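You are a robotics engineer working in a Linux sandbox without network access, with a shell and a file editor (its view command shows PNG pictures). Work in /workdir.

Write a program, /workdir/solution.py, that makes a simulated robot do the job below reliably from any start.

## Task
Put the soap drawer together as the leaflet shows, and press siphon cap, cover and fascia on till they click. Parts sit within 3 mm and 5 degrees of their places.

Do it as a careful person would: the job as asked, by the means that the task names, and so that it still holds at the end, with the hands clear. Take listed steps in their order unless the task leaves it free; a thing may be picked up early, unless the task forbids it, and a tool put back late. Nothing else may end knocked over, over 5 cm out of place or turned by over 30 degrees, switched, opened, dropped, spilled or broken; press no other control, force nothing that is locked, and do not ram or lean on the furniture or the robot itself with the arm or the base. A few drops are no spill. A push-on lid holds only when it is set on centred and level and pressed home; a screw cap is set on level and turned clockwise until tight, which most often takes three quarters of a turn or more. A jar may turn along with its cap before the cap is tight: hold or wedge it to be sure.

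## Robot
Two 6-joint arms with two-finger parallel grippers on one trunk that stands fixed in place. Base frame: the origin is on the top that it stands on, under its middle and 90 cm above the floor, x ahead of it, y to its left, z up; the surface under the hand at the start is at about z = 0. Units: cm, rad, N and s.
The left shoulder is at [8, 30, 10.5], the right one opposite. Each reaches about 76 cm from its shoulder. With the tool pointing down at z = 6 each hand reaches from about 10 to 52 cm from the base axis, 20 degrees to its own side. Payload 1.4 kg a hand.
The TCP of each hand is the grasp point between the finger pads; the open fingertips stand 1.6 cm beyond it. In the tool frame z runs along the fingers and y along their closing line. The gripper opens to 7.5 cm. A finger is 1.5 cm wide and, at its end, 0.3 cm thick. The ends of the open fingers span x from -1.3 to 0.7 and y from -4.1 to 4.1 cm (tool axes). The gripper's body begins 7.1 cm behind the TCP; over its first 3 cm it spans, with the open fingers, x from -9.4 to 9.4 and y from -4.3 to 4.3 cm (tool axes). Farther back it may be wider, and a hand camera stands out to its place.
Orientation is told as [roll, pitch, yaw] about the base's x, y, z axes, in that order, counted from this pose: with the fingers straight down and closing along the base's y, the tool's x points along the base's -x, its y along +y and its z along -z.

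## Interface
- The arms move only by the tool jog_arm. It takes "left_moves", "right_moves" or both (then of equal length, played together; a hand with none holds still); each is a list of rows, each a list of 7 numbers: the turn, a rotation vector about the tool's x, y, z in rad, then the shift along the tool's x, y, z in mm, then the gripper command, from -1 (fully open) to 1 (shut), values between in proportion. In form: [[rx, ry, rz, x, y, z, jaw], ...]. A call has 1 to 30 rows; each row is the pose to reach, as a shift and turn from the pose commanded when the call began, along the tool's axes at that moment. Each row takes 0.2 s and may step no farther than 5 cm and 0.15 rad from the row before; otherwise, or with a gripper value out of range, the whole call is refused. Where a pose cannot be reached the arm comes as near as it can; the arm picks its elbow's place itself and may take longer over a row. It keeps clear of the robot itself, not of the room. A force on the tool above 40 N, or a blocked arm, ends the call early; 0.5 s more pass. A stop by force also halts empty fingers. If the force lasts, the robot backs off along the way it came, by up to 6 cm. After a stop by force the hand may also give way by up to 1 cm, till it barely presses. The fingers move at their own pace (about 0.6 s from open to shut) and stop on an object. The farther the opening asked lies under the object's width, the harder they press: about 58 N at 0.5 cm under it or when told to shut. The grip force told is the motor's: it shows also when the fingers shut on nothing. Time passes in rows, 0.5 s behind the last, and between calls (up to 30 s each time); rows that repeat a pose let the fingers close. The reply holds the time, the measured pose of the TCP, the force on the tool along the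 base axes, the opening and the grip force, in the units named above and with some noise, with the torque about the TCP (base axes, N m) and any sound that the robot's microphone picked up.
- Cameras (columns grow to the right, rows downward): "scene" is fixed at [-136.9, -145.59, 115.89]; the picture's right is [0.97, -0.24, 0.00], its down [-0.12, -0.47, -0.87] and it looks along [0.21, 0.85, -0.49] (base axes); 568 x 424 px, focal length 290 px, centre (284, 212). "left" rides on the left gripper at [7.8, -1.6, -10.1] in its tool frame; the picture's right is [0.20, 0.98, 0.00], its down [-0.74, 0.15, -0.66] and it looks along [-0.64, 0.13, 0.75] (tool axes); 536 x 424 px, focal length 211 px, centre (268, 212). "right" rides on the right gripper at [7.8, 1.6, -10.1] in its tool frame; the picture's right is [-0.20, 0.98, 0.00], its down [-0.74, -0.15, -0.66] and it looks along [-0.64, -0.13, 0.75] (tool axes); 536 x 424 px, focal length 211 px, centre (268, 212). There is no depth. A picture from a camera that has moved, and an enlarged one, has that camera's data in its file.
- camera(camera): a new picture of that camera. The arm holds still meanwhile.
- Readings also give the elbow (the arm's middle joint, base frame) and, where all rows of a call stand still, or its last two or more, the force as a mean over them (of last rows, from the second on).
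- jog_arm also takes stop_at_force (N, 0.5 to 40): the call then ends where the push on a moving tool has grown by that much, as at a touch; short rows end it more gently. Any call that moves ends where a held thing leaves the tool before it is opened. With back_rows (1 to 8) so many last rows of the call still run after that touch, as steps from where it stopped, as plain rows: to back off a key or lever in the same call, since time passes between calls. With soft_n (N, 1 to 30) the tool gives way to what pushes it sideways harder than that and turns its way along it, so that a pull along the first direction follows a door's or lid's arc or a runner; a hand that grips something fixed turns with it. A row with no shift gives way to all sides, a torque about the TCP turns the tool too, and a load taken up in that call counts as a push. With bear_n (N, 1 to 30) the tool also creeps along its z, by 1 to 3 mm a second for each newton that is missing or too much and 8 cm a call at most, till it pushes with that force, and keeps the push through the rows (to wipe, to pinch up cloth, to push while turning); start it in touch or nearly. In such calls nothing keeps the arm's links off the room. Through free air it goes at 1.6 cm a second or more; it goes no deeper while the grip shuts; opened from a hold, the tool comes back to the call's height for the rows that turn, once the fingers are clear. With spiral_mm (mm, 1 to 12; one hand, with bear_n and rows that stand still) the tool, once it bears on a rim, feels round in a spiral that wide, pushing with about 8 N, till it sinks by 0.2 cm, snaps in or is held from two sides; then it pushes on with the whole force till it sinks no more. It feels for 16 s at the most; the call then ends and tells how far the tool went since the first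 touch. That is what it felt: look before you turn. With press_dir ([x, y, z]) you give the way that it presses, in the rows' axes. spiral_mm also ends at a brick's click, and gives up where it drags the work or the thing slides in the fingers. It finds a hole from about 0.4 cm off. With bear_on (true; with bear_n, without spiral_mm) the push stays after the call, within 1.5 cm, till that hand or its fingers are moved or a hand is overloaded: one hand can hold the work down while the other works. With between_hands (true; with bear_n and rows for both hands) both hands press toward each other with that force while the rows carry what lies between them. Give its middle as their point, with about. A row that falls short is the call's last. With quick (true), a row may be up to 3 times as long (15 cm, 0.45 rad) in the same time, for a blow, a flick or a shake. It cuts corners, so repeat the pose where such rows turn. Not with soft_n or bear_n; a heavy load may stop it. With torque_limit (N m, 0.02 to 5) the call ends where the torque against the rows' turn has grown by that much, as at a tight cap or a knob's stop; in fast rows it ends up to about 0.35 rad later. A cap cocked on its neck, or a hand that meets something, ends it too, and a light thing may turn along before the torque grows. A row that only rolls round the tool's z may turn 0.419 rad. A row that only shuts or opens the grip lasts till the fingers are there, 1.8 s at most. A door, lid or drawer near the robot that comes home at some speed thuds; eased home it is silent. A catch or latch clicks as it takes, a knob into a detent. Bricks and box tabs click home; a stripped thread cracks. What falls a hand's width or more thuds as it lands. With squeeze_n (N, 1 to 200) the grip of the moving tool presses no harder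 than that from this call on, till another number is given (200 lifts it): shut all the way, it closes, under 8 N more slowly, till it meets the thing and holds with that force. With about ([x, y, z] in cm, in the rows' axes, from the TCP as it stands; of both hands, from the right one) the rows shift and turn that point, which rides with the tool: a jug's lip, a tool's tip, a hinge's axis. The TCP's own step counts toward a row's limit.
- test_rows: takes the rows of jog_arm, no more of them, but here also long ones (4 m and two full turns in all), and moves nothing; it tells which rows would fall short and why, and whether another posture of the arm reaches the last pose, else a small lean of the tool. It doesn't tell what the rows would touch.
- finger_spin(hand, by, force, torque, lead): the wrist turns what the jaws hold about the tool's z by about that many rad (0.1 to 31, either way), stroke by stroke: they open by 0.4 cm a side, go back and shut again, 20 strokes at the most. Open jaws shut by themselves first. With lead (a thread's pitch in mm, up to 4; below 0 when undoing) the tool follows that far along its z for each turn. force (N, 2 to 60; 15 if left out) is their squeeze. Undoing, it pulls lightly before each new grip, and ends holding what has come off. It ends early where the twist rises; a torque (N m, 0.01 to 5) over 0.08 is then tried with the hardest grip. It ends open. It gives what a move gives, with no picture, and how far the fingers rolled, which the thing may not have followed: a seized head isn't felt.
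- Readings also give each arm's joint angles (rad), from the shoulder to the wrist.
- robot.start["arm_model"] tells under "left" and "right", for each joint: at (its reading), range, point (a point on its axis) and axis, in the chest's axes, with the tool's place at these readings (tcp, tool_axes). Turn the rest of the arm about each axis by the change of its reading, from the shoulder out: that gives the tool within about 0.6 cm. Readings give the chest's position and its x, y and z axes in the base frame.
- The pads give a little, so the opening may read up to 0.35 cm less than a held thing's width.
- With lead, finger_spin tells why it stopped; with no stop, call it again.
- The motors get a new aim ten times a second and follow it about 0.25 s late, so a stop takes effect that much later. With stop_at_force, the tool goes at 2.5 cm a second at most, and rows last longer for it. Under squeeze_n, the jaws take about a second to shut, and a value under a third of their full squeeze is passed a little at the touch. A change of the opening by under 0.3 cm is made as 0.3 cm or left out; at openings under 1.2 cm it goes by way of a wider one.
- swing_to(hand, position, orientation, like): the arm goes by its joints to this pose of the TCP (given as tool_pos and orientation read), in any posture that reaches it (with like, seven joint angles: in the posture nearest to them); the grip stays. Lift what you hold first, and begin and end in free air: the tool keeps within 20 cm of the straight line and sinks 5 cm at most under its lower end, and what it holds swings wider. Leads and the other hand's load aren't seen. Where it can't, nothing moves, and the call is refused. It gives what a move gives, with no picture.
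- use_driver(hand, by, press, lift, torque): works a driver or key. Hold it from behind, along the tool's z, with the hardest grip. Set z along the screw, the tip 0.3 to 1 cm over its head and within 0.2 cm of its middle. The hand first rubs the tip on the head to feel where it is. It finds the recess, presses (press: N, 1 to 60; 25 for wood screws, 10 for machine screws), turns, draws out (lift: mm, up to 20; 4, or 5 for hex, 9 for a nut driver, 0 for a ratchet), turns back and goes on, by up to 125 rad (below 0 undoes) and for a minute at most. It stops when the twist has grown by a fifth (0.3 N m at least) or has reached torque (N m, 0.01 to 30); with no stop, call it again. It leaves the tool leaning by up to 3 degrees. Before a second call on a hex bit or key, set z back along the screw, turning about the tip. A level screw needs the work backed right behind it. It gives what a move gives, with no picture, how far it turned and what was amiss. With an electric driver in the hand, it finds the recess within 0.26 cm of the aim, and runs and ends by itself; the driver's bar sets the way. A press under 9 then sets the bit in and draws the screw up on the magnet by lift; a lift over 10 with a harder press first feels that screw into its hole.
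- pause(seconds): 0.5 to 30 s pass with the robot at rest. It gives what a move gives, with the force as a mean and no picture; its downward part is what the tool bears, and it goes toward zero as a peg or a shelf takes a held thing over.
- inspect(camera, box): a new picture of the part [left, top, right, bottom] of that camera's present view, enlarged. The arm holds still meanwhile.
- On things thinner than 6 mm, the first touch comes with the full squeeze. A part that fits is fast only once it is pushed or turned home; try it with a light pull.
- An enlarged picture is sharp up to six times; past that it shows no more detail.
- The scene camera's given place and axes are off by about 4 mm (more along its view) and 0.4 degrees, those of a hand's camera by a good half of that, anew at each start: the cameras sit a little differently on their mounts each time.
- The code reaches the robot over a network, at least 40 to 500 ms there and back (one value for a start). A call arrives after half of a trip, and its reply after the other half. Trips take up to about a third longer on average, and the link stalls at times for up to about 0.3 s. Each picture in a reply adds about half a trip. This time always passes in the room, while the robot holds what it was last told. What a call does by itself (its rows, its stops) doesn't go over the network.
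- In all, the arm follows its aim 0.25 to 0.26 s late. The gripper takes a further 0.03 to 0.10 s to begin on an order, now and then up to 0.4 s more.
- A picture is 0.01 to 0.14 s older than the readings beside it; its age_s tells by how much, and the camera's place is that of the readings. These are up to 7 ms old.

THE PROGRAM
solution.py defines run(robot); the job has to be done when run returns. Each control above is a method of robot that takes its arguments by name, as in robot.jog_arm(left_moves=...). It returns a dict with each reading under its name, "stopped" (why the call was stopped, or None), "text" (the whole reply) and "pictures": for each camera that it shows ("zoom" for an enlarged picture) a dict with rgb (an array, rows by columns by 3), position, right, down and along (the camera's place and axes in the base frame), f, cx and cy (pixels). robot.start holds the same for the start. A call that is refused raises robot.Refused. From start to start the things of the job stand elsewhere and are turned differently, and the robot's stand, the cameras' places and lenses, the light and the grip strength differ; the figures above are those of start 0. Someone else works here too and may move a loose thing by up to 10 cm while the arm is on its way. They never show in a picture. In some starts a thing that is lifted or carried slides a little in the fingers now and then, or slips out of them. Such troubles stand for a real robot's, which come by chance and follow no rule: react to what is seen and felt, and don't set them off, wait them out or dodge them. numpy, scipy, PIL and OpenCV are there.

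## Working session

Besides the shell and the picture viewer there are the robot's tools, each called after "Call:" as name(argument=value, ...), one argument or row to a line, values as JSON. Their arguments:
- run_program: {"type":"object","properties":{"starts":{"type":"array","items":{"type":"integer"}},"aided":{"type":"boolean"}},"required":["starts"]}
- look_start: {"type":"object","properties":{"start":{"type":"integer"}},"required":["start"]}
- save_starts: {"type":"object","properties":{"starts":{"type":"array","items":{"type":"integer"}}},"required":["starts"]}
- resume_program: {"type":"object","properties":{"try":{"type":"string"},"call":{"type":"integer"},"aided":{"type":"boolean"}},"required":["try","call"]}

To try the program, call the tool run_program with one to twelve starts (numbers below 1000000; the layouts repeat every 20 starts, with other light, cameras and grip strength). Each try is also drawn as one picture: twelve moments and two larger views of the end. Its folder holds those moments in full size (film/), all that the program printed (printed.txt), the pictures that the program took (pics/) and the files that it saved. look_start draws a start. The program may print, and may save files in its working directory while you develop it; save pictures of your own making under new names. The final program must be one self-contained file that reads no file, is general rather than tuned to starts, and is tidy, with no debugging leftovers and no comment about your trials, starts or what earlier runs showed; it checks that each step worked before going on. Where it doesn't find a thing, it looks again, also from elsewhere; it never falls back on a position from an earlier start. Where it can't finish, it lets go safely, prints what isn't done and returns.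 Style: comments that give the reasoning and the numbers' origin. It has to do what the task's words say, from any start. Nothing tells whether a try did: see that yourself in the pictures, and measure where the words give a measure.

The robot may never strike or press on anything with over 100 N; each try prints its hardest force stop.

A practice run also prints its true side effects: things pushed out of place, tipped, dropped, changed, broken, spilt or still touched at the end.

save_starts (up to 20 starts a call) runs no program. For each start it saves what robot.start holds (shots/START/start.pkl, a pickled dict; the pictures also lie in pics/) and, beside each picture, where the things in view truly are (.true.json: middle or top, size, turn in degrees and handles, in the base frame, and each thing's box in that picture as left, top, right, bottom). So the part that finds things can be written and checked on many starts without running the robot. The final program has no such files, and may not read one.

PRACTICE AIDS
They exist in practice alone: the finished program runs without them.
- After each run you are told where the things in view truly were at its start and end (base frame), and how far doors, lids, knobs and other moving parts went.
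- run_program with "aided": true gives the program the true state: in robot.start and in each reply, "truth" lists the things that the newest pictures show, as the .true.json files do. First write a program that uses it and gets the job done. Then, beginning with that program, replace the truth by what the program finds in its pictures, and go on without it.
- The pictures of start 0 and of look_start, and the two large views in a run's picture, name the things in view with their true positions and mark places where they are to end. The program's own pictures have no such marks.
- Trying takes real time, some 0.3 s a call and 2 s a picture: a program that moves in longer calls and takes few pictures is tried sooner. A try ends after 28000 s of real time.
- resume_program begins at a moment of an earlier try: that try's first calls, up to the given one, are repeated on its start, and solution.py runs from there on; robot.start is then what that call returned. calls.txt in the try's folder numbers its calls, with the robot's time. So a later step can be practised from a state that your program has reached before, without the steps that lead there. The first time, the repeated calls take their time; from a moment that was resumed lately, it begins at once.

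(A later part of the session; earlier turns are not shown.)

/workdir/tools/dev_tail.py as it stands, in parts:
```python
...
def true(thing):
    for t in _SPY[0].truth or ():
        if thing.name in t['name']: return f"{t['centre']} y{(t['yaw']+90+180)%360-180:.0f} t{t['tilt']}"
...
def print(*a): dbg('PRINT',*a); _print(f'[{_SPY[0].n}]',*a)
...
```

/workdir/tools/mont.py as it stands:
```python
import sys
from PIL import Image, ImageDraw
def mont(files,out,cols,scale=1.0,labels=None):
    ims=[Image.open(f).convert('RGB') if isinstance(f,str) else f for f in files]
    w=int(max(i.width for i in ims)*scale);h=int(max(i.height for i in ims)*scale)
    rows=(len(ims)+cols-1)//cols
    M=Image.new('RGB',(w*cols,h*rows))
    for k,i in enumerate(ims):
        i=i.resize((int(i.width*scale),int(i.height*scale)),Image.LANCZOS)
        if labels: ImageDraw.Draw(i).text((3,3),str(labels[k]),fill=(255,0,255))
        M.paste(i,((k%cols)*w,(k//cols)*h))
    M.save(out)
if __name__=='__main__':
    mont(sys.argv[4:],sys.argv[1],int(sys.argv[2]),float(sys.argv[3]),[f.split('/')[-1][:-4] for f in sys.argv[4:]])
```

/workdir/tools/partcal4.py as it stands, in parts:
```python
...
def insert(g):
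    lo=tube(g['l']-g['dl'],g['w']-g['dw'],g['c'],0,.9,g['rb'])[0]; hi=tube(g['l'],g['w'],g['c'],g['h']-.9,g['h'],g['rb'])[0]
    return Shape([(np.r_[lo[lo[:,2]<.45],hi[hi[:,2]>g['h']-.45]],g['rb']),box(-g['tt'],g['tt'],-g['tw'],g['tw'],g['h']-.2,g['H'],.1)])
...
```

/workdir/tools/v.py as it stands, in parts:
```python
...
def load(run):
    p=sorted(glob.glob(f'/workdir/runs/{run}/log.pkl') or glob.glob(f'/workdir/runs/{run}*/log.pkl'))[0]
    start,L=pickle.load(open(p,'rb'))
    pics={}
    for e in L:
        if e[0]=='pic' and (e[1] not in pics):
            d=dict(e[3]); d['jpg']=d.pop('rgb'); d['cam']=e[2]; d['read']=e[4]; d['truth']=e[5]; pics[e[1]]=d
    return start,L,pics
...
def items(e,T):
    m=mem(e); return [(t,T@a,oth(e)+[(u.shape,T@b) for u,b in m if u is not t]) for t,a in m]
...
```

View /workdir/view/a.png

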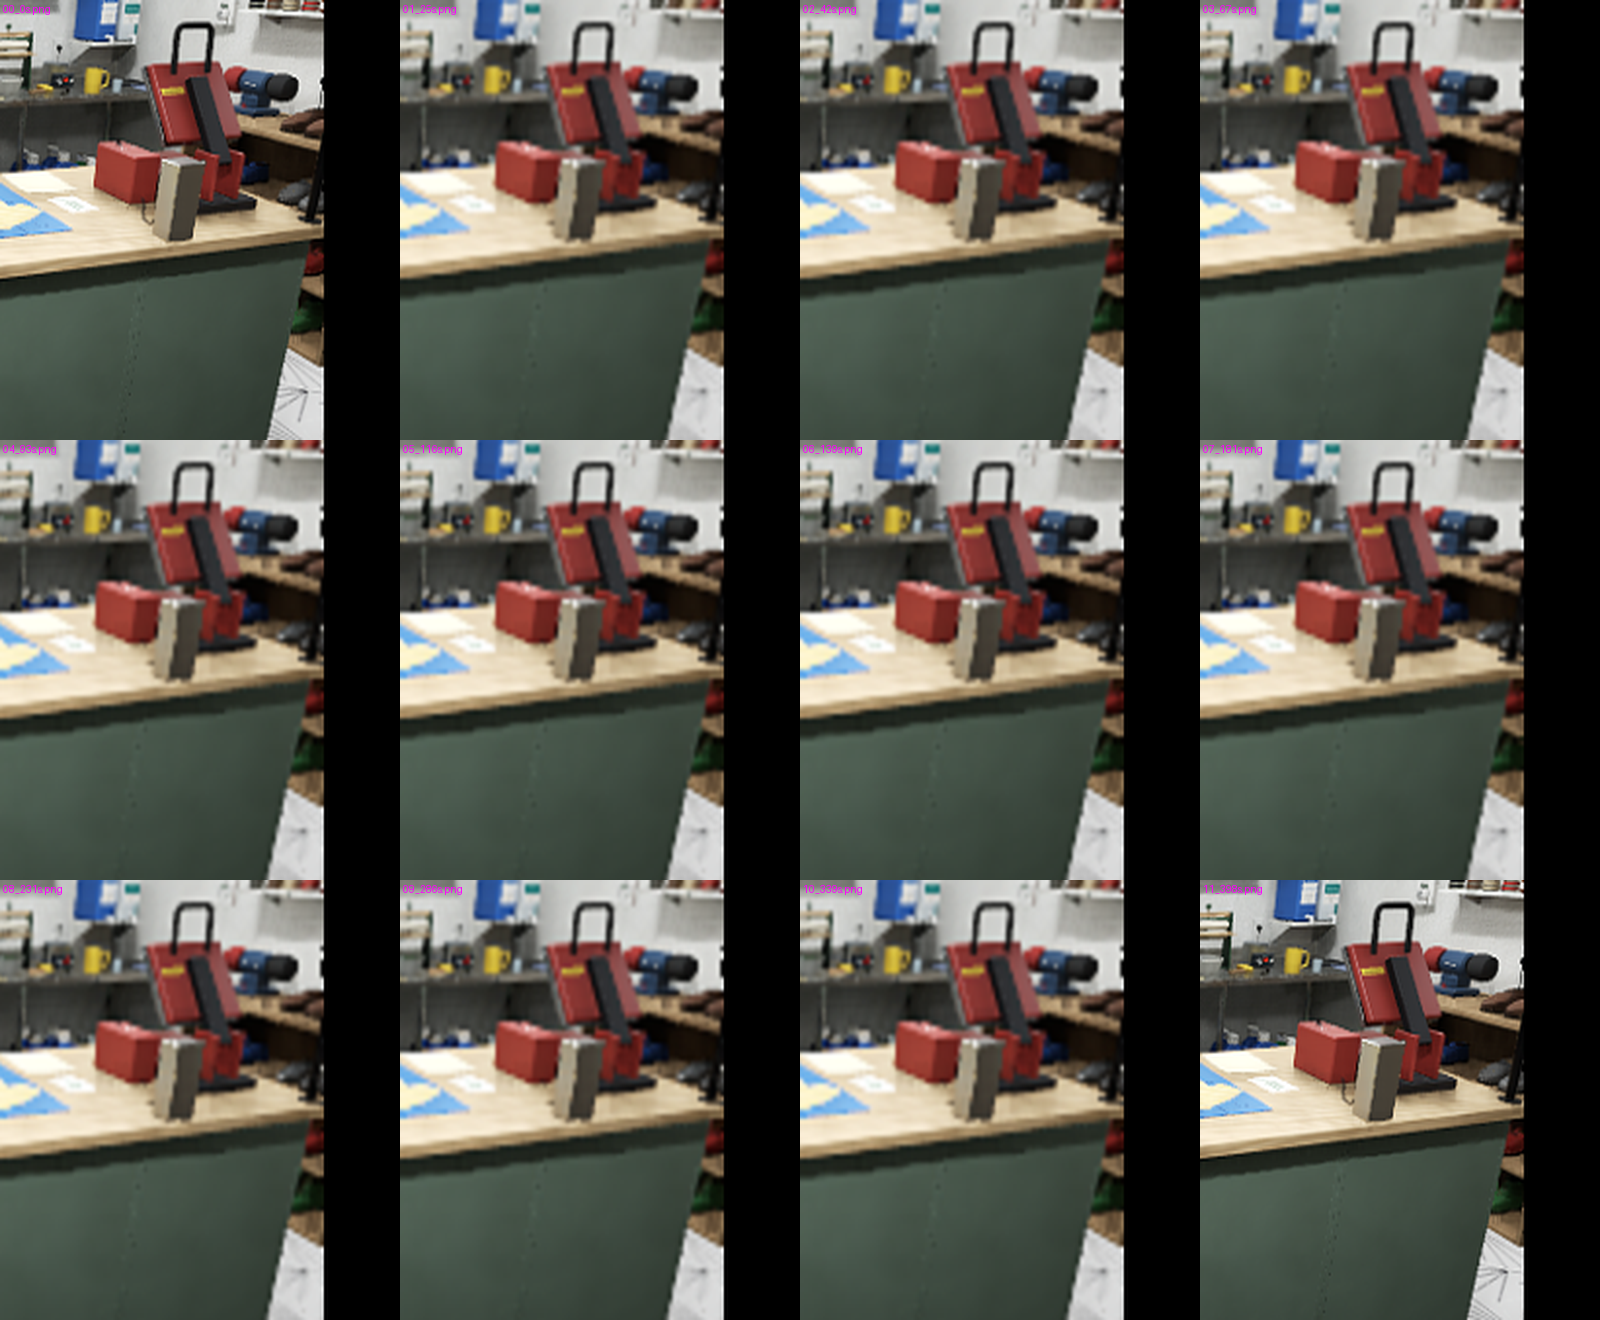

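```bash
cd /workdir && python3 - <<'E'
import sys,glob; sys.path.insert(0,'tools')
from mont import mont
from PIL import Image
R='runs/026_start87/'
ims=[Image.open(R+'pics/'+n+'.png').convert('RGB').rotate(180) for n in ('000_right','045_right','128_right')]
ims.append(Image.open(R+'film.png').convert('RGB').crop((700,600,1220,1000)).rotate(180))
mont(ims,'view/a.png',2,1.0,['000','045','128','end'])
E
ls runs/026_start87/pics | grep "left.png" | tr '\n' ' '; grep -il steamer shots/*/pics/*.true.json | head -2; python3 - <<'E'
import json,glob
seen=set()
for f in sorted(glob.glob('/workdir/shots/7/pics/*.true.json')+glob.glob('/workdir/shots/0/pics/*.true.json')):
    d=json.load(open(f)); d=d if isinstance(d,list) else d.get('things',d)
    for t in d:
        if t['name'] not in seen and ('steam' in t['name'] or 'leaf' in t['name'] or 'iron'==t['name'] or 'bottle' in t['name'] or 'board' in t['name']):
            seen.add(t['name']); print(f.split('/')[3],{k:v for k,v in t.items() if k!='box'})
E
```

```text
000_left.png 007_left.png 038_left.png 051_left.png 070_left.png 074_left.png 077_left.png 080_left.png 083_left.png 087_left.png 092_left.png 096_left.png 099_left.png 102_left.png 114_left.png 171_left.png 174_left.png 177_left.png 180_left.png 185_left.png 189_left.png 222_left.png 225_left.png 228_left.png 231_left.png 236_left.png 239_left.png 243_left.png 246_left.png 249_left.png 294_left.png 297_left.png 300_left.png 303_left.png 308_left.png 312_left.png 315_left.png 318_left.png 321_left.png 344_left.png 347_left.png 350_left.png 353_left.png 356_left.png 361_left.png 364_left.png 367_left.png 371_left.png shots/0/pics/000_left.true.json
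shots/0/pics/000_right.true.json
0 {'name': 'steamer switch', 'centre': [55.0, -35.7, 5.6], 'handles': [[55.0, -35.2, 5.4]], 'moves': 'turns', 'axis': [1.0, 0.0, 0.0], 'pivot': [55.0, -36.5, 6.0], 'now': -0.0, 'shut_open': [0.0, 50.0]}
0 {'name': 'garment steamer', 'centre': [52.2, -45.4, 11.8], 'size': [17.8, 16.7, 23.6], 'yaw': -90.0, 'tilt': 0, 'foot_top_z': [0.0, 23.6]}
0 {'name': 'steamer lid', 'centre': [55.0, -41.7, 15.5], 'handles': [[55.0, -36.0, 15.6]], 'moves': 'turns', 'axis': [1.0, 0.0, 0.0], 'pivot': [55.0, -46.6, 15.5], 'now': -0.0, 'shut_open': [0.0, 95.0]}
0 {'name': 'green project board', 'centre': [34.5, 11.0, 1.1], 'size': [88.0, 29.0, 2.1], 'yaw': -90.0, 'tilt': 0, 'foot_top_z': [0.0, 2.1]}
0 {'name': 'iron', 'centre': [62.5, 30.0, 7.6], 'size': [28.0, 11.5, 15.1], 'yaw': -90.0, 'tilt': 0, 'foot_top_z': [0.0, 15.1], 'handles': [[62.5, 29.0, 12.9]]}
0 {'name': 'leaflet', 'centre': [59.0, -12.8, 13.7], 'size': [42.0, 19.3, 27.4], 'yaw': -90.0, 'tilt': 0, 'foot_top_z': [0.0, 27.4]}
0 {'name': 'steam button', 'centre': [55.0, -50.2, 15.2], 'handles': [[55.0, -50.2, 15.4]], 'moves': 'slides', 'axis': [0.0, 0.0, -1.0], 'now': -0.0, 'shut_open': [0.0, 0.3]}
0 {'name': 'starch spray bottle', 'centre': [48.9, 61.0, 11.6], 'size': [8.2, 5.0, 23.2], 'yaw': -170.0, 'tilt': 0, 'foot_top_z': [0.0, 23.2]}
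7 {'name': 'garment steamer cord', 'centre': [68.1, -43.5, 3.8], 'corners': [[72.6, -45.0, 7.0], [72.6, -45.0, 8.4], [60.8, -37.0, 1.2], [60.8, -37.0, 1.2]], 'top_z': 14.8}
```

View /workdir/view/a.png

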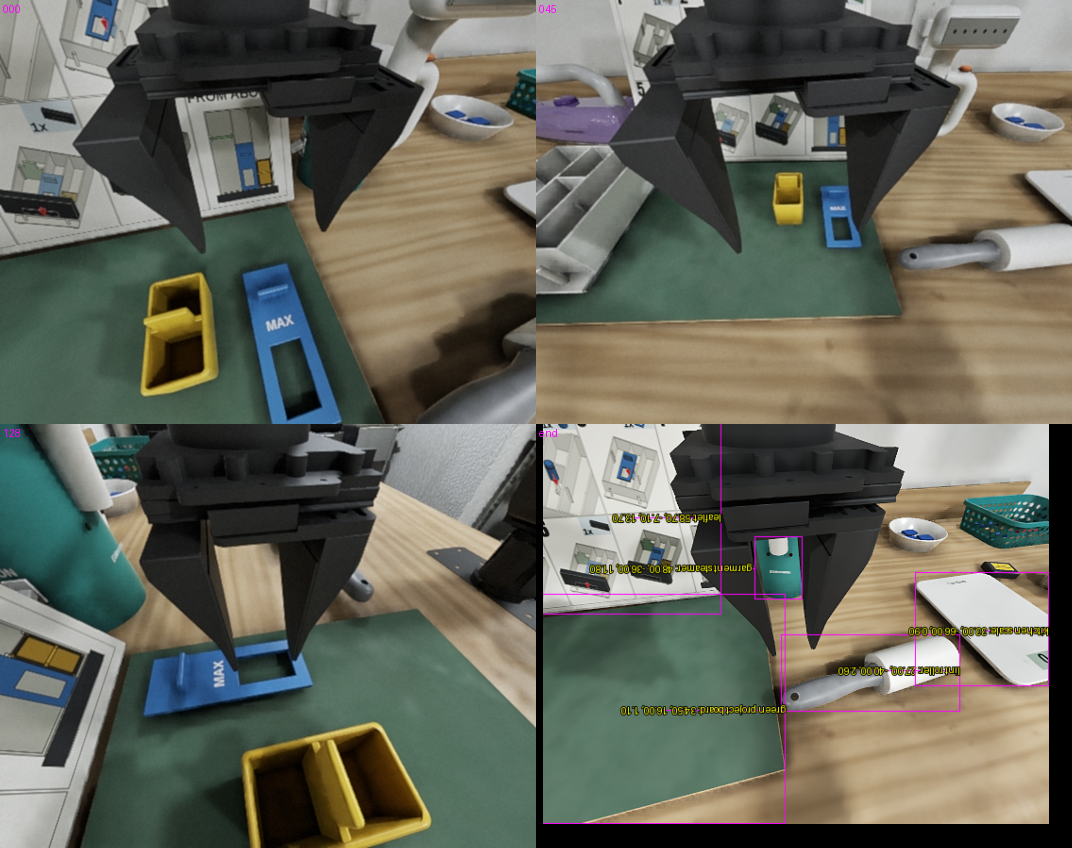

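```bash
cd /workdir && cat > solution.py <<'E'
def run(robot):
    r = robot.pause(seconds=0.5)
    print({k: v for k, v in r.items() if k.startswith("right_")})
    for c in ("right", "left"):
        p = robot.camera(camera=c)
        print([(t["name"], t["centre"], t.get("yaw")) for t in p.get("truth", []) if t["name"] in ("garment steamer", "leaflet", "softener cover")])
E
```

```text
(no output)
```

Call:
resume_program(
  try="026_start87",
  call=121,
  aided=true,
)

```text
start 87: the program ran to its end; ended at 141 s after 3 calls; force stops 0; side effects: sd cover is still touched; picture: runs/027_start87/film.png
truly, at the start (base frame, cm): soap drawer tub middle [34.3, 16.0, 4.1], turned -90.0 degrees; liquid gate middle [30.5, 36.0, 4.3], turned -90.0 degrees; bleach insert middle [36.5, -15.0, 4.2], turned -90.0 degrees; siphon cap middle [40.5, 33.0, 2.9], turned -90.0 degrees; softener cover middle [34.5, -22.5, 2.2], turned -90.0 degrees; drawer fascia middle [36.5, 47.5, 4.6], turned -90.0 degrees; green project board middle [34.5, 16.0, 1.1], turned -90.0 degrees; steamer switch middle [55.0, -30.7, 5.6], turned to -0.0 degrees (shut 0.0, open 50.0); garment steamer middle [52.2, -40.4, 11.8], turned -90.0 degrees; steamer lid middle [55.0, -36.7, 15.5], turned to -0.0 degrees (shut 0.0, open 95.0); iron heat dial middle [62.5, 33.5, 7.9], turned to 0.0 degrees (shut 0.0, open 270.0); leaflet middle [59.0, -7.8, 13.7], turned -90.0 degrees; iron middle [62.5, 35.0, 7.6], turned -90.0 degrees; lint roller middle [27.0, -40.0, 2.6], turned -85.0 degrees; steam button middle [55.0, -45.2, 15.2], slid to -0.0 (shut 0.0, open 0.3); starch spray bottle middle [48.9, 66.0, 11.6], turned -170.0 degrees
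truly, at the end (base frame, cm): soap drawer tub middle [34.3, 16.0, 4.1], turned -90.0 degrees; liquid gate middle [30.5, 36.0, 4.3], turned -90.0 degrees; bleach insert middle [36.5, -15.0, 4.2], turned -90.0 degrees; siphon cap middle [34.8, 15.3, 4.6], turned -89.0 degrees; softener cover middle [40.5, -23.6, 3.9], turned -91.0 degrees; drawer fascia middle [36.5, 47.5, 4.6], turned -90.0 degrees; garment steamer middle [52.1, -40.4, 11.8], turned -90.0 degrees; steamer lid middle [55.0, -36.7, 15.5], turned to -0.0 degrees (shut 0.0, open 95.0); leaflet middle [59.0, -7.8, 13.7], turned -90.0 degrees; lint roller middle [27.0, -40.0, 2.6], turned -85.0 degrees; clothes brush middle [31.0, 66.0, 1.8], turned -176.0 degrees; starch trigger middle [45.4, 65.4, 18.1], turned to -0.0 degrees (shut 0.0, open 20.0); green project board middle [34.5, 16.0, 1.1], turned -90.0 degrees; starch spray bottle middle [48.9, 66.0, 11.6], turned -170.0 degrees; iron cord middle [67.2, 6.9, 3.4]; iron middle [62.5, 35.0, 7.6], turned -90.0 degrees
truly, parts that move: steamer switch turns from 0 (shut) to 50 (open) degrees: -0 at the start, -0 to -0 on the way, -0 at the end; steamer lid turns from 0 (shut) to 95 (open) degrees: -0 at the start, -0 to -0 on the way, -0 at the end; iron heat dial turns from 0 (shut) to 270 (open) degrees: 0 at the start, 0 to 0 on the way, 0 at the end; steam button slides from 0 (shut) to 3 (open) mm: -0 at the start, -0 to -0 on the way, -0 at the end; stain remover trigger turns from 0 (shut) to 20 (open) degrees: -0 at the start, -0 to -0 on the way, -0 at the end; starch trigger turns from 0 (shut) to 20 (open) degrees: -0 at the start, -0 to -0 on the way, -0 at the end
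{'right_tool_pos': [43.53, -23.38, 5.34], 'right_orientation': [-0.016, 0.014, -1.531], 'right_contact_force': [-0.5, -0.8, -1.2], 'right_mean force': [-0.05, -0.21, -0.88], 'right_wrist_torque': [-0.06, -0.01, 0.03], 'right_opening': 0.38, 'right_finger_force': 56.4, 'right_joint angles': [0.052, 0.449, 0.0, 1.562, 1.147, 1.557, 1.583], 'right_elbow': [19.41, -29.3, 34.3]}
[('softener cover', [40.5, -23.6, 3.9], -91.0), ('garment steamer', [52.1, -40.4, 11.8], -90.0), ('leaflet', [59.0, -7.8, 13.7], -90.0)]
[('softener cover', [40.5, -23.6, 3.9], -91.0), ('garment steamer', [52.1, -40.4, 11.8], -90.0), ('leaflet', [59.0, -7.8, 13.7], -90.0)]
```

Call:
resume_program(
  try="026_start87",
  call=122,
  aided=true,
)

```text
start 87: the program ran to its end; ended at 148 s after 3 calls; force stops 0; side effects: steamer was pushed out of place; sd cover is still touched; picture: runs/028_start87/film.png
truly, at the start (base frame, cm): soap drawer tub middle [34.3, 16.0, 4.1], turned -90.0 degrees; liquid gate middle [30.5, 36.0, 4.3], turned -90.0 degrees; bleach insert middle [36.5, -15.0, 4.2], turned -90.0 degrees; siphon cap middle [40.5, 33.0, 2.9], turned -90.0 degrees; softener cover middle [34.5, -22.5, 2.2], turned -90.0 degrees; drawer fascia middle [36.5, 47.5, 4.6], turned -90.0 degrees; green project board middle [34.5, 16.0, 1.1], turned -90.0 degrees; steamer switch middle [55.0, -30.7, 5.6], turned to -0.0 degrees (shut 0.0, open 50.0); garment steamer middle [52.2, -40.4, 11.8], turned -90.0 degrees; steamer lid middle [55.0, -36.7, 15.5], turned to -0.0 degrees (shut 0.0, open 95.0); iron heat dial middle [62.5, 33.5, 7.9], turned to 0.0 degrees (shut 0.0, open 270.0); leaflet middle [59.0, -7.8, 13.7], turned -90.0 degrees; iron middle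 [62.5, 35.0, 7.6], turned -90.0 degrees; lint roller middle [27.0, -40.0, 2.6], turned -85.0 degrees; steam button middle [55.0, -45.2, 15.2], slid to -0.0 (shut 0.0, open 0.3); starch spray bottle middle [48.9, 66.0, 11.6], turned -170.0 degrees
truly, at the end (base frame, cm): soap drawer tub middle [34.3, 16.0, 4.1], turned -90.0 degrees; liquid gate middle [30.5, 36.0, 4.3], turned -90.0 degrees; bleach insert middle [36.5, -15.0, 4.2], turned -90.0 degrees; siphon cap middle [34.8, 15.3, 4.6], turned -89.0 degrees; softener cover middle [30.3, -5.9, 9.4], turned -69.0 degrees; drawer fascia middle [36.5, 47.5, 4.6], turned -90.0 degrees; green project board middle [34.5, 16.0, 1.1], turned -90.0 degrees; leaflet middle [58.7, -7.1, 13.7], turned -92.0 degrees; clothes brush middle [31.0, 66.0, 1.8], turned -176.0 degrees; starch trigger middle [45.4, 65.4, 18.1], turned to -0.0 degrees (shut 0.0, open 20.0); garment steamer middle [48.0, -36.0, 11.8], turned -104.0 degrees; steamer lid middle [51.7, -33.1, 15.5], turned to -0.0 degrees (shut 0.0, open 95.0); starch spray bottle middle [48.9, 66.0, 11.6], turned -170.0 degrees; iron cord middle [67.2, 6.9, 3.4]; iron middle [62.5, 35.0, 7.6], turned -90.0 degrees; lint roller middle [27.0, -40.0, 2.6], turned -85.0 degrees
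truly, parts that move: steamer switch turns from 0 (shut) to 50 (open) degrees: -0 at the start, -0 to -0 on the way, -0 at the end; steamer lid turns from 0 (shut) to 95 (open) degrees: -0 at the start, -0 to -0 on the way, -0 at the end; iron heat dial turns from 0 (shut) to 270 (open) degrees: 0 at the start, 0 to 0 on the way, 0 at the end; steam button slides from 0 (shut) to 3 (open) mm: -0 at the start, -0 to -0 on the way, -0 at the end; starch trigger turns from 0 (shut) to 20 (open) degrees: -0 at the start, -0 to -0 on the way, -0 at the end
{'right_tool_pos': [33.07, -4.57, 10.97], 'right_orientation': [0.002, 0.019, -1.153], 'right_contact_force': [0.1, 0.1, -0.6], 'right_mean force': [-0.04, -0.38, 0.41], 'right_wrist_torque': [-0.03, -0.02, 0.01], 'right_opening': 0.38, 'right_finger_force': 55.8, 'right_joint angles': [0.63, 0.332, 0.0, 1.503, 1.304, 1.552, 1.784], 'right_elbow': [14.49, -23.79, 35.5]}
[('softener cover', [30.3, -5.9, 9.5], -69.0), ('leaflet', [58.7, -7.1, 13.7], -92.0), ('garment steamer', [48.0, -36.0, 11.8], -104.0)]
[('softener cover', [30.3, -5.9, 9.5], -69.0), ('leaflet', [58.7, -7.1, 13.7], -92.0), ('garment steamer', [48.0, -36.0, 11.8], -104.0)]
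```

```bash
cd /workdir && ./build.sh final && wc -l solution.py src/*.py && cmp solution.py /tmp/final_026.py; cat src/a_head.py src/e_hand.py
```

```text
  1252 solution.py
    59 src/a_head.py
   124 src/b_shape.py
    57 src/c_parts.py
   199 src/d_vision.py
   201 src/e_hand.py
   209 src/f_job.py
   403 src/g_job.py
  2504 total
"""Assemble the soap drawer: siphon cap, cover, gate, bleach insert, fascia (the leaflet's order).

The arms' readings are degrees off, and the fits leave about a millimetre of play, so nothing is
placed by dead reckoning. The outlines of known shapes are fitted to the hand cameras' pictures;
the held part and the tub are seen in the same picture, and the hand is steered by their offset.
Units: cm, rad, N. A pose is a 4 x 4 matrix.
"""
import functools
import itertools

import cv2
import numpy as np
from scipy.optimize import least_squares
from scipy.spatial import ConvexHull
from scipy.spatial.transform import Rotation

# ---------------------------------------------------------------------------------- poses

DOWN = np.diag([-1.0, 1.0, -1.0])  # the tool's axes at orientation [0, 0, 0]


def pose(shift=(0, 0, 0), turn=(0, 0, 0)):
    """Pose from a shift and a rotation vector or matrix."""
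    out = np.eye(4)
    turn = np.asarray(turn, float)
    out[:3, :3] = turn if turn.ndim == 2 else cv2.Rodrigues(turn)[0]
    out[:3, 3] = shift
    return out


def inv(a):
    return pose(-a[:3, :3].T @ a[:3, 3], a[:3, :3].T)


def apply(a, points):
    return np.asarray(points, float) @ a[:3, :3].T + a[:3, 3]


def turn_of(a):
    return Rotation.from_matrix(a[:3, :3]).as_rotvec()


def twist(a):
    """Shift and rotation vector of a pose, as six numbers."""
    return np.r_[a[:3, 3], turn_of(a)]


def yaw_of(a):
    return np.arctan2(a[1, 0] - a[0, 1], a[0, 0] + a[1, 1])


def raised(a, height):
    return pose((0, 0, height)) @ a


def unit(v):
    return v / (np.linalg.norm(v, axis=-1, keepdims=True) + 1e-12)


# ---------------------------------------------------------------------------------- the arms

OPEN = 7.5
JOINTS = [0, 1, 3, 4, 5, 6]  # the third of the seven readings is no joint


class Trouble(Exception):
    """A step did not work out."""


class Moved(Trouble):
    """The tub is no longer where it was seen."""


class Hand:
    """One arm. Its poses are in the board's true frame: the readings, corrected by joint offsets."""

    def __init__(self, robot, side, readings):
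        self.robot, self.side, self.readings = robot, side, readings
        model = robot.start["arm_model"][side]
        chest = pose(robot.start["chest position"], np.transpose(robot.start["chest axes"]))
        self.zero = np.array(model["at"])[JOINTS]
        self.limits = np.array(model["range"])[JOINTS]
        self.points = apply(chest, np.array(model["point"])[JOINTS])
        self.axes = unit(np.array(model["axis"])[JOINTS] @ chest[:3, :3].T)
        self.home = chest @ pose(model["tcp"], Rotation.from_matrix(np.transpose(model["tool_axes"])).as_matrix())
        camera = robot.start["pictures"][side]
        axes = Rotation.from_matrix(np.transpose([camera[k] for k in ("right", "down", "along")])).as_matrix()
        self.mount = inv(self.read_pose()) @ pose(camera["position"], axes)  # the camera in the tool's frame
        self.gains = balance(camera)
        self.offsets = np.zeros(6)
        self.jaw = -1.0
        self.part = None  # what it holds
        self.taken = self.held = None  # that part's pose in the tool's frame: as gripped, and as last seen
        self.snaps = 0  # clicks heard

    # -- kinematics

    def read(self, name):
        return self.readings[f"{self.side}_{name}"]

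    def read_pose(self):
        return pose(self.read("tool_pos"), Rotation.from_euler("xyz", self.read("orientation")).as_matrix() @ DOWN)

    def joints(self):
        return np.array(self.read("joint angles"))[JOINTS]

    def forward(self, joints, slope=False):
        chain, axes, points = np.eye(4), [], []
        for axis, point, angle in zip(self.axes, self.points, joints - self.zero):
            axes.append(chain[:3, :3] @ axis)
            points.append(chain[:3, :3] @ point + chain[:3, 3])
            link = pose(turn=axis * angle)
            link[:3, 3] = point - link[:3, :3] @ point
            chain = chain @ link
        tool = chain @ self.home
        return (tool, np.c_[np.cross(axes, tool[:3, 3] - points), axes].T) if slope else tool

    def azimuth(self, point):
        return np.arctan2(*(point[:2] - self.points[0, :2])[::-1])

    def solve(self, target, joints=None):
        """Joint readings that put the tool at target, and the least room (rad) left to a joint's end."""
        if joints is None:  # elbow up, tool down, facing the target
            joints = np.array([self.azimuth(target[:3, 3]) * self.axes[0, 2], 0.4, 1.4, 1.3, 1.57, 0.0])
        scale = np.array([1, 1, 1, 20, 20, 20])  # a turn counts as a shift at 20 cm
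        for _ in range(30):
            tool, slope = self.forward(joints + self.offsets, True)
            miss = scale * np.r_[target[:3, 3] - tool[:3, 3], turn_of(target @ inv(tool))]
            if np.abs(miss).max() < 0.003:
                joints[5] = (joints[5] + np.pi) % (2 * np.pi) - np.pi
                return joints, np.minimum(joints - self.limits[:, 0], self.limits[:, 1] - joints).min()
            slope = scale[:, None] * slope
            step = np.linalg.solve(slope.T @ slope + 0.3 * np.eye(6), slope.T @ miss)
            joints = joints + step * min(1, 0.5 / np.abs(step).max())
        return joints, -1.0

    def leaned(self, target, joints=None):
        """Like solve; but where the wrist can't point down that high, the tool leans outward."""
        azimuth = self.azimuth(target[:3, 3])
        for lean in np.arange(0, 1.0, 0.04):
            turn = pose(turn=(lean * np.sin(azimuth), -lean * np.cos(azimuth), 0))[:3, :3]
            found, room = self.solve(pose(target[:3, 3], turn @ target[:3, :3]), None if joints is None else joints.copy())
            if room > -1 and self.limits[3, 1] - found[3] > 0.04:
                return np.clip(found, self.limits[:, 0] + 0.03, self.limits[:, 1] - 0.03)
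        raise Trouble(f"the {self.side} hand can't reach {target[:3, 3].round()}")

    def tool(self, joints=None, read=None):
        """The tool's true pose. The read pose is finer than the joint readings, so it is kept as the base."""
        joints, read = (self.joints(), self.read_pose()) if joints is None else (joints, read)
        return self.forward(joints + self.offsets) @ inv(self.forward(joints)) @ read

    def eye(self):
        return self.tool() @ self.mount

    def gripper(self):
        """The gripper's shape and its pose in the camera."""
        return fingers(round(self.read("opening"), 1)), inv(self.mount)

    # -- moving

    def call(self, control, **arguments):
        try:
            reply = getattr(self.robot, control)(**arguments)
        except self.robot.Refused as refusal:
            raise Trouble(f"{control} was refused: {refusal}") from None
        self.snaps += "snap" in str(reply.get("heard"))
        return reply

    def jog(self, rows, **options):
        reply = self.call("jog_arm", **{f"{self.side}_moves": [[float(v) for v in row] for row in rows]}, **options)
        self.readings.update(reply)
        if self.part and ("left the tool" in (reply["stopped"] or "") or self.read("opening") < 0.4 * self.part.width):
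            part, self.part = self.part, None
            raise Trouble(f"the {part.name} slipped out of the {self.side} hand")
        return reply

    def follow(self, steps, **options):
        """Go through a list of joint readings, and let the arm settle at the last."""
        before = self.read_pose()
        steps = [self.forward(joints) for joints in steps]
        steps.append(steps[-1])
        for first in range(0, len(steps), 30):
            rows = [inv(before) @ step for step in steps[first:first + 30]]
            reply = self.jog([[*turn_of(row), *row[:3, 3] * 10, self.jaw] for row in rows], **options)
            if reply["stopped"]:
                break
            before = before @ rows[-1]
        return reply

    def line(self, targets, pace=2.0):
        """Joint readings along straight lines through the targets, at most pace cm apart."""
        steps = [self.joints()]
        here = self.tool()
        for target in targets:
            start, end = steps[-1], self.leaned(target)
            count = max(np.linalg.norm(target[:3, 3] - here[:3, 3]) / pace, np.abs(end - start)[[0, 4, 5]].sum() / 0.11,
                        np.linalg.norm(turn_of(inv(here) @ self.forward(end + self.offsets))) / 0.11)
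            for share in np.linspace(0, 1, int(count) + 2)[1:-1]:
                # The turn follows the joints, so that the wrist goes round the way it can.
                joints = start + share * (end - start)
                point = here[:3, 3] + share * (target[:3, 3] - here[:3, 3])
                steps.append(self.leaned(pose(point, self.forward(joints + self.offsets)[:3, :3]), joints))
            steps.append(end)
            here = self.forward(end + self.offsets)
        return steps[1:]

    def move(self, *targets, pace=2.0, **options):
        return self.follow(self.line(targets, pace), **options)

    def grip(self, opening):
        self.jaw = float(np.clip(1 - 2 * opening / OPEN, -1, 1))
        return self.jog([[0, 0, 0, 0, 0, 0, self.jaw]] * 2)

    # -- seeing

    def look(self, points=None, margin=0.0):
        """A picture; enlarged so that it just holds these points (camera frame) and margin cm more."""
        if points is not None:
            camera = self.robot.start["pictures"][self.side]
            size = np.array(camera["rgb"].shape[1::-1])
            depth = np.maximum(points[:, 2:], 2)
            at = (camera["cx"], camera["cy"]) + camera["f"] * points[:, :2] / depth
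            low = np.clip((at - margin * camera["f"] / depth).min(0), 0, size)
            high = np.clip((at + margin * camera["f"] / depth).max(0), 0, size)
            span = np.ceil(size * max(((high - low) / size).max(), 1 / 5.9))  # sharp up to six times
            if span[0] < 0.9 * size[0]:
                corner = np.clip((low + high - span) // 2, 0, size - span)
                reply = self.call("inspect", camera=self.side, box=[int(v) for v in (*corner, *(corner + span))])
                return Picture(reply["pictures"]["zoom"], self.gains)
        data = self.call("camera", camera=self.side)["pictures"][self.side]
        if self.gains is None:
            self.gains = balance(data)
        return Picture(data, self.gains)

    def find_fingertips(self):
        """The camera sits a few millimetres off on its mount; the fingertips in its picture tell by how much."""
        tips, seen = Thing("fingertips", "black", fingers(self.read("opening"), whole=False).pieces), inv(self.mount)
        picture = self.look(apply(seen, [(0.7, y, z) for y in (-4.2, 4.2) for z in (0, 1.6)]), 0.8)
        seen, share, _ = fit([picture], tips.alone, seen, [0.5] * 3 + [1e-4] * 3, 0.6)
        if share > 0.35:  # a third of this outline is where the shape is cut off, and can't be met
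            self.mount = inv(seen)
        return share > 0.35

    def calibrate(self, groups):
        """Joint offsets under which the tub stands level, and still within each group of views.

        A view is (joint readings, read tool pose, the tub's pose in the camera). Returns the worst miss.
        """
        def misses(x):
            self.offsets = x[:6]
            errors = [twist(inv(pose((*at[:2], BOARD), (0, 0, at[2]))) @ self.tool(joints, read) @ self.mount @ seen)
                      for at, views in zip(x[6:].reshape(-1, 3), groups) for joints, read, seen in views]
            # Views agree to about 0.06 cm and 0.004 rad; the offsets are a few degrees.
            return np.r_[(np.array(errors) / ([0.06] * 3 + [0.004] * 3)).ravel(), x[:6] / 0.03]

        tubs = [self.tool(*views[0][:2]) @ self.mount @ views[0][2] for views in groups]
        result = least_squares(misses, np.r_[self.offsets, np.ravel([(*t[:2, 3], yaw_of(t)) for t in tubs])], x_scale="jac")
        return np.abs(misses(result.x)[:-6]).max()
```

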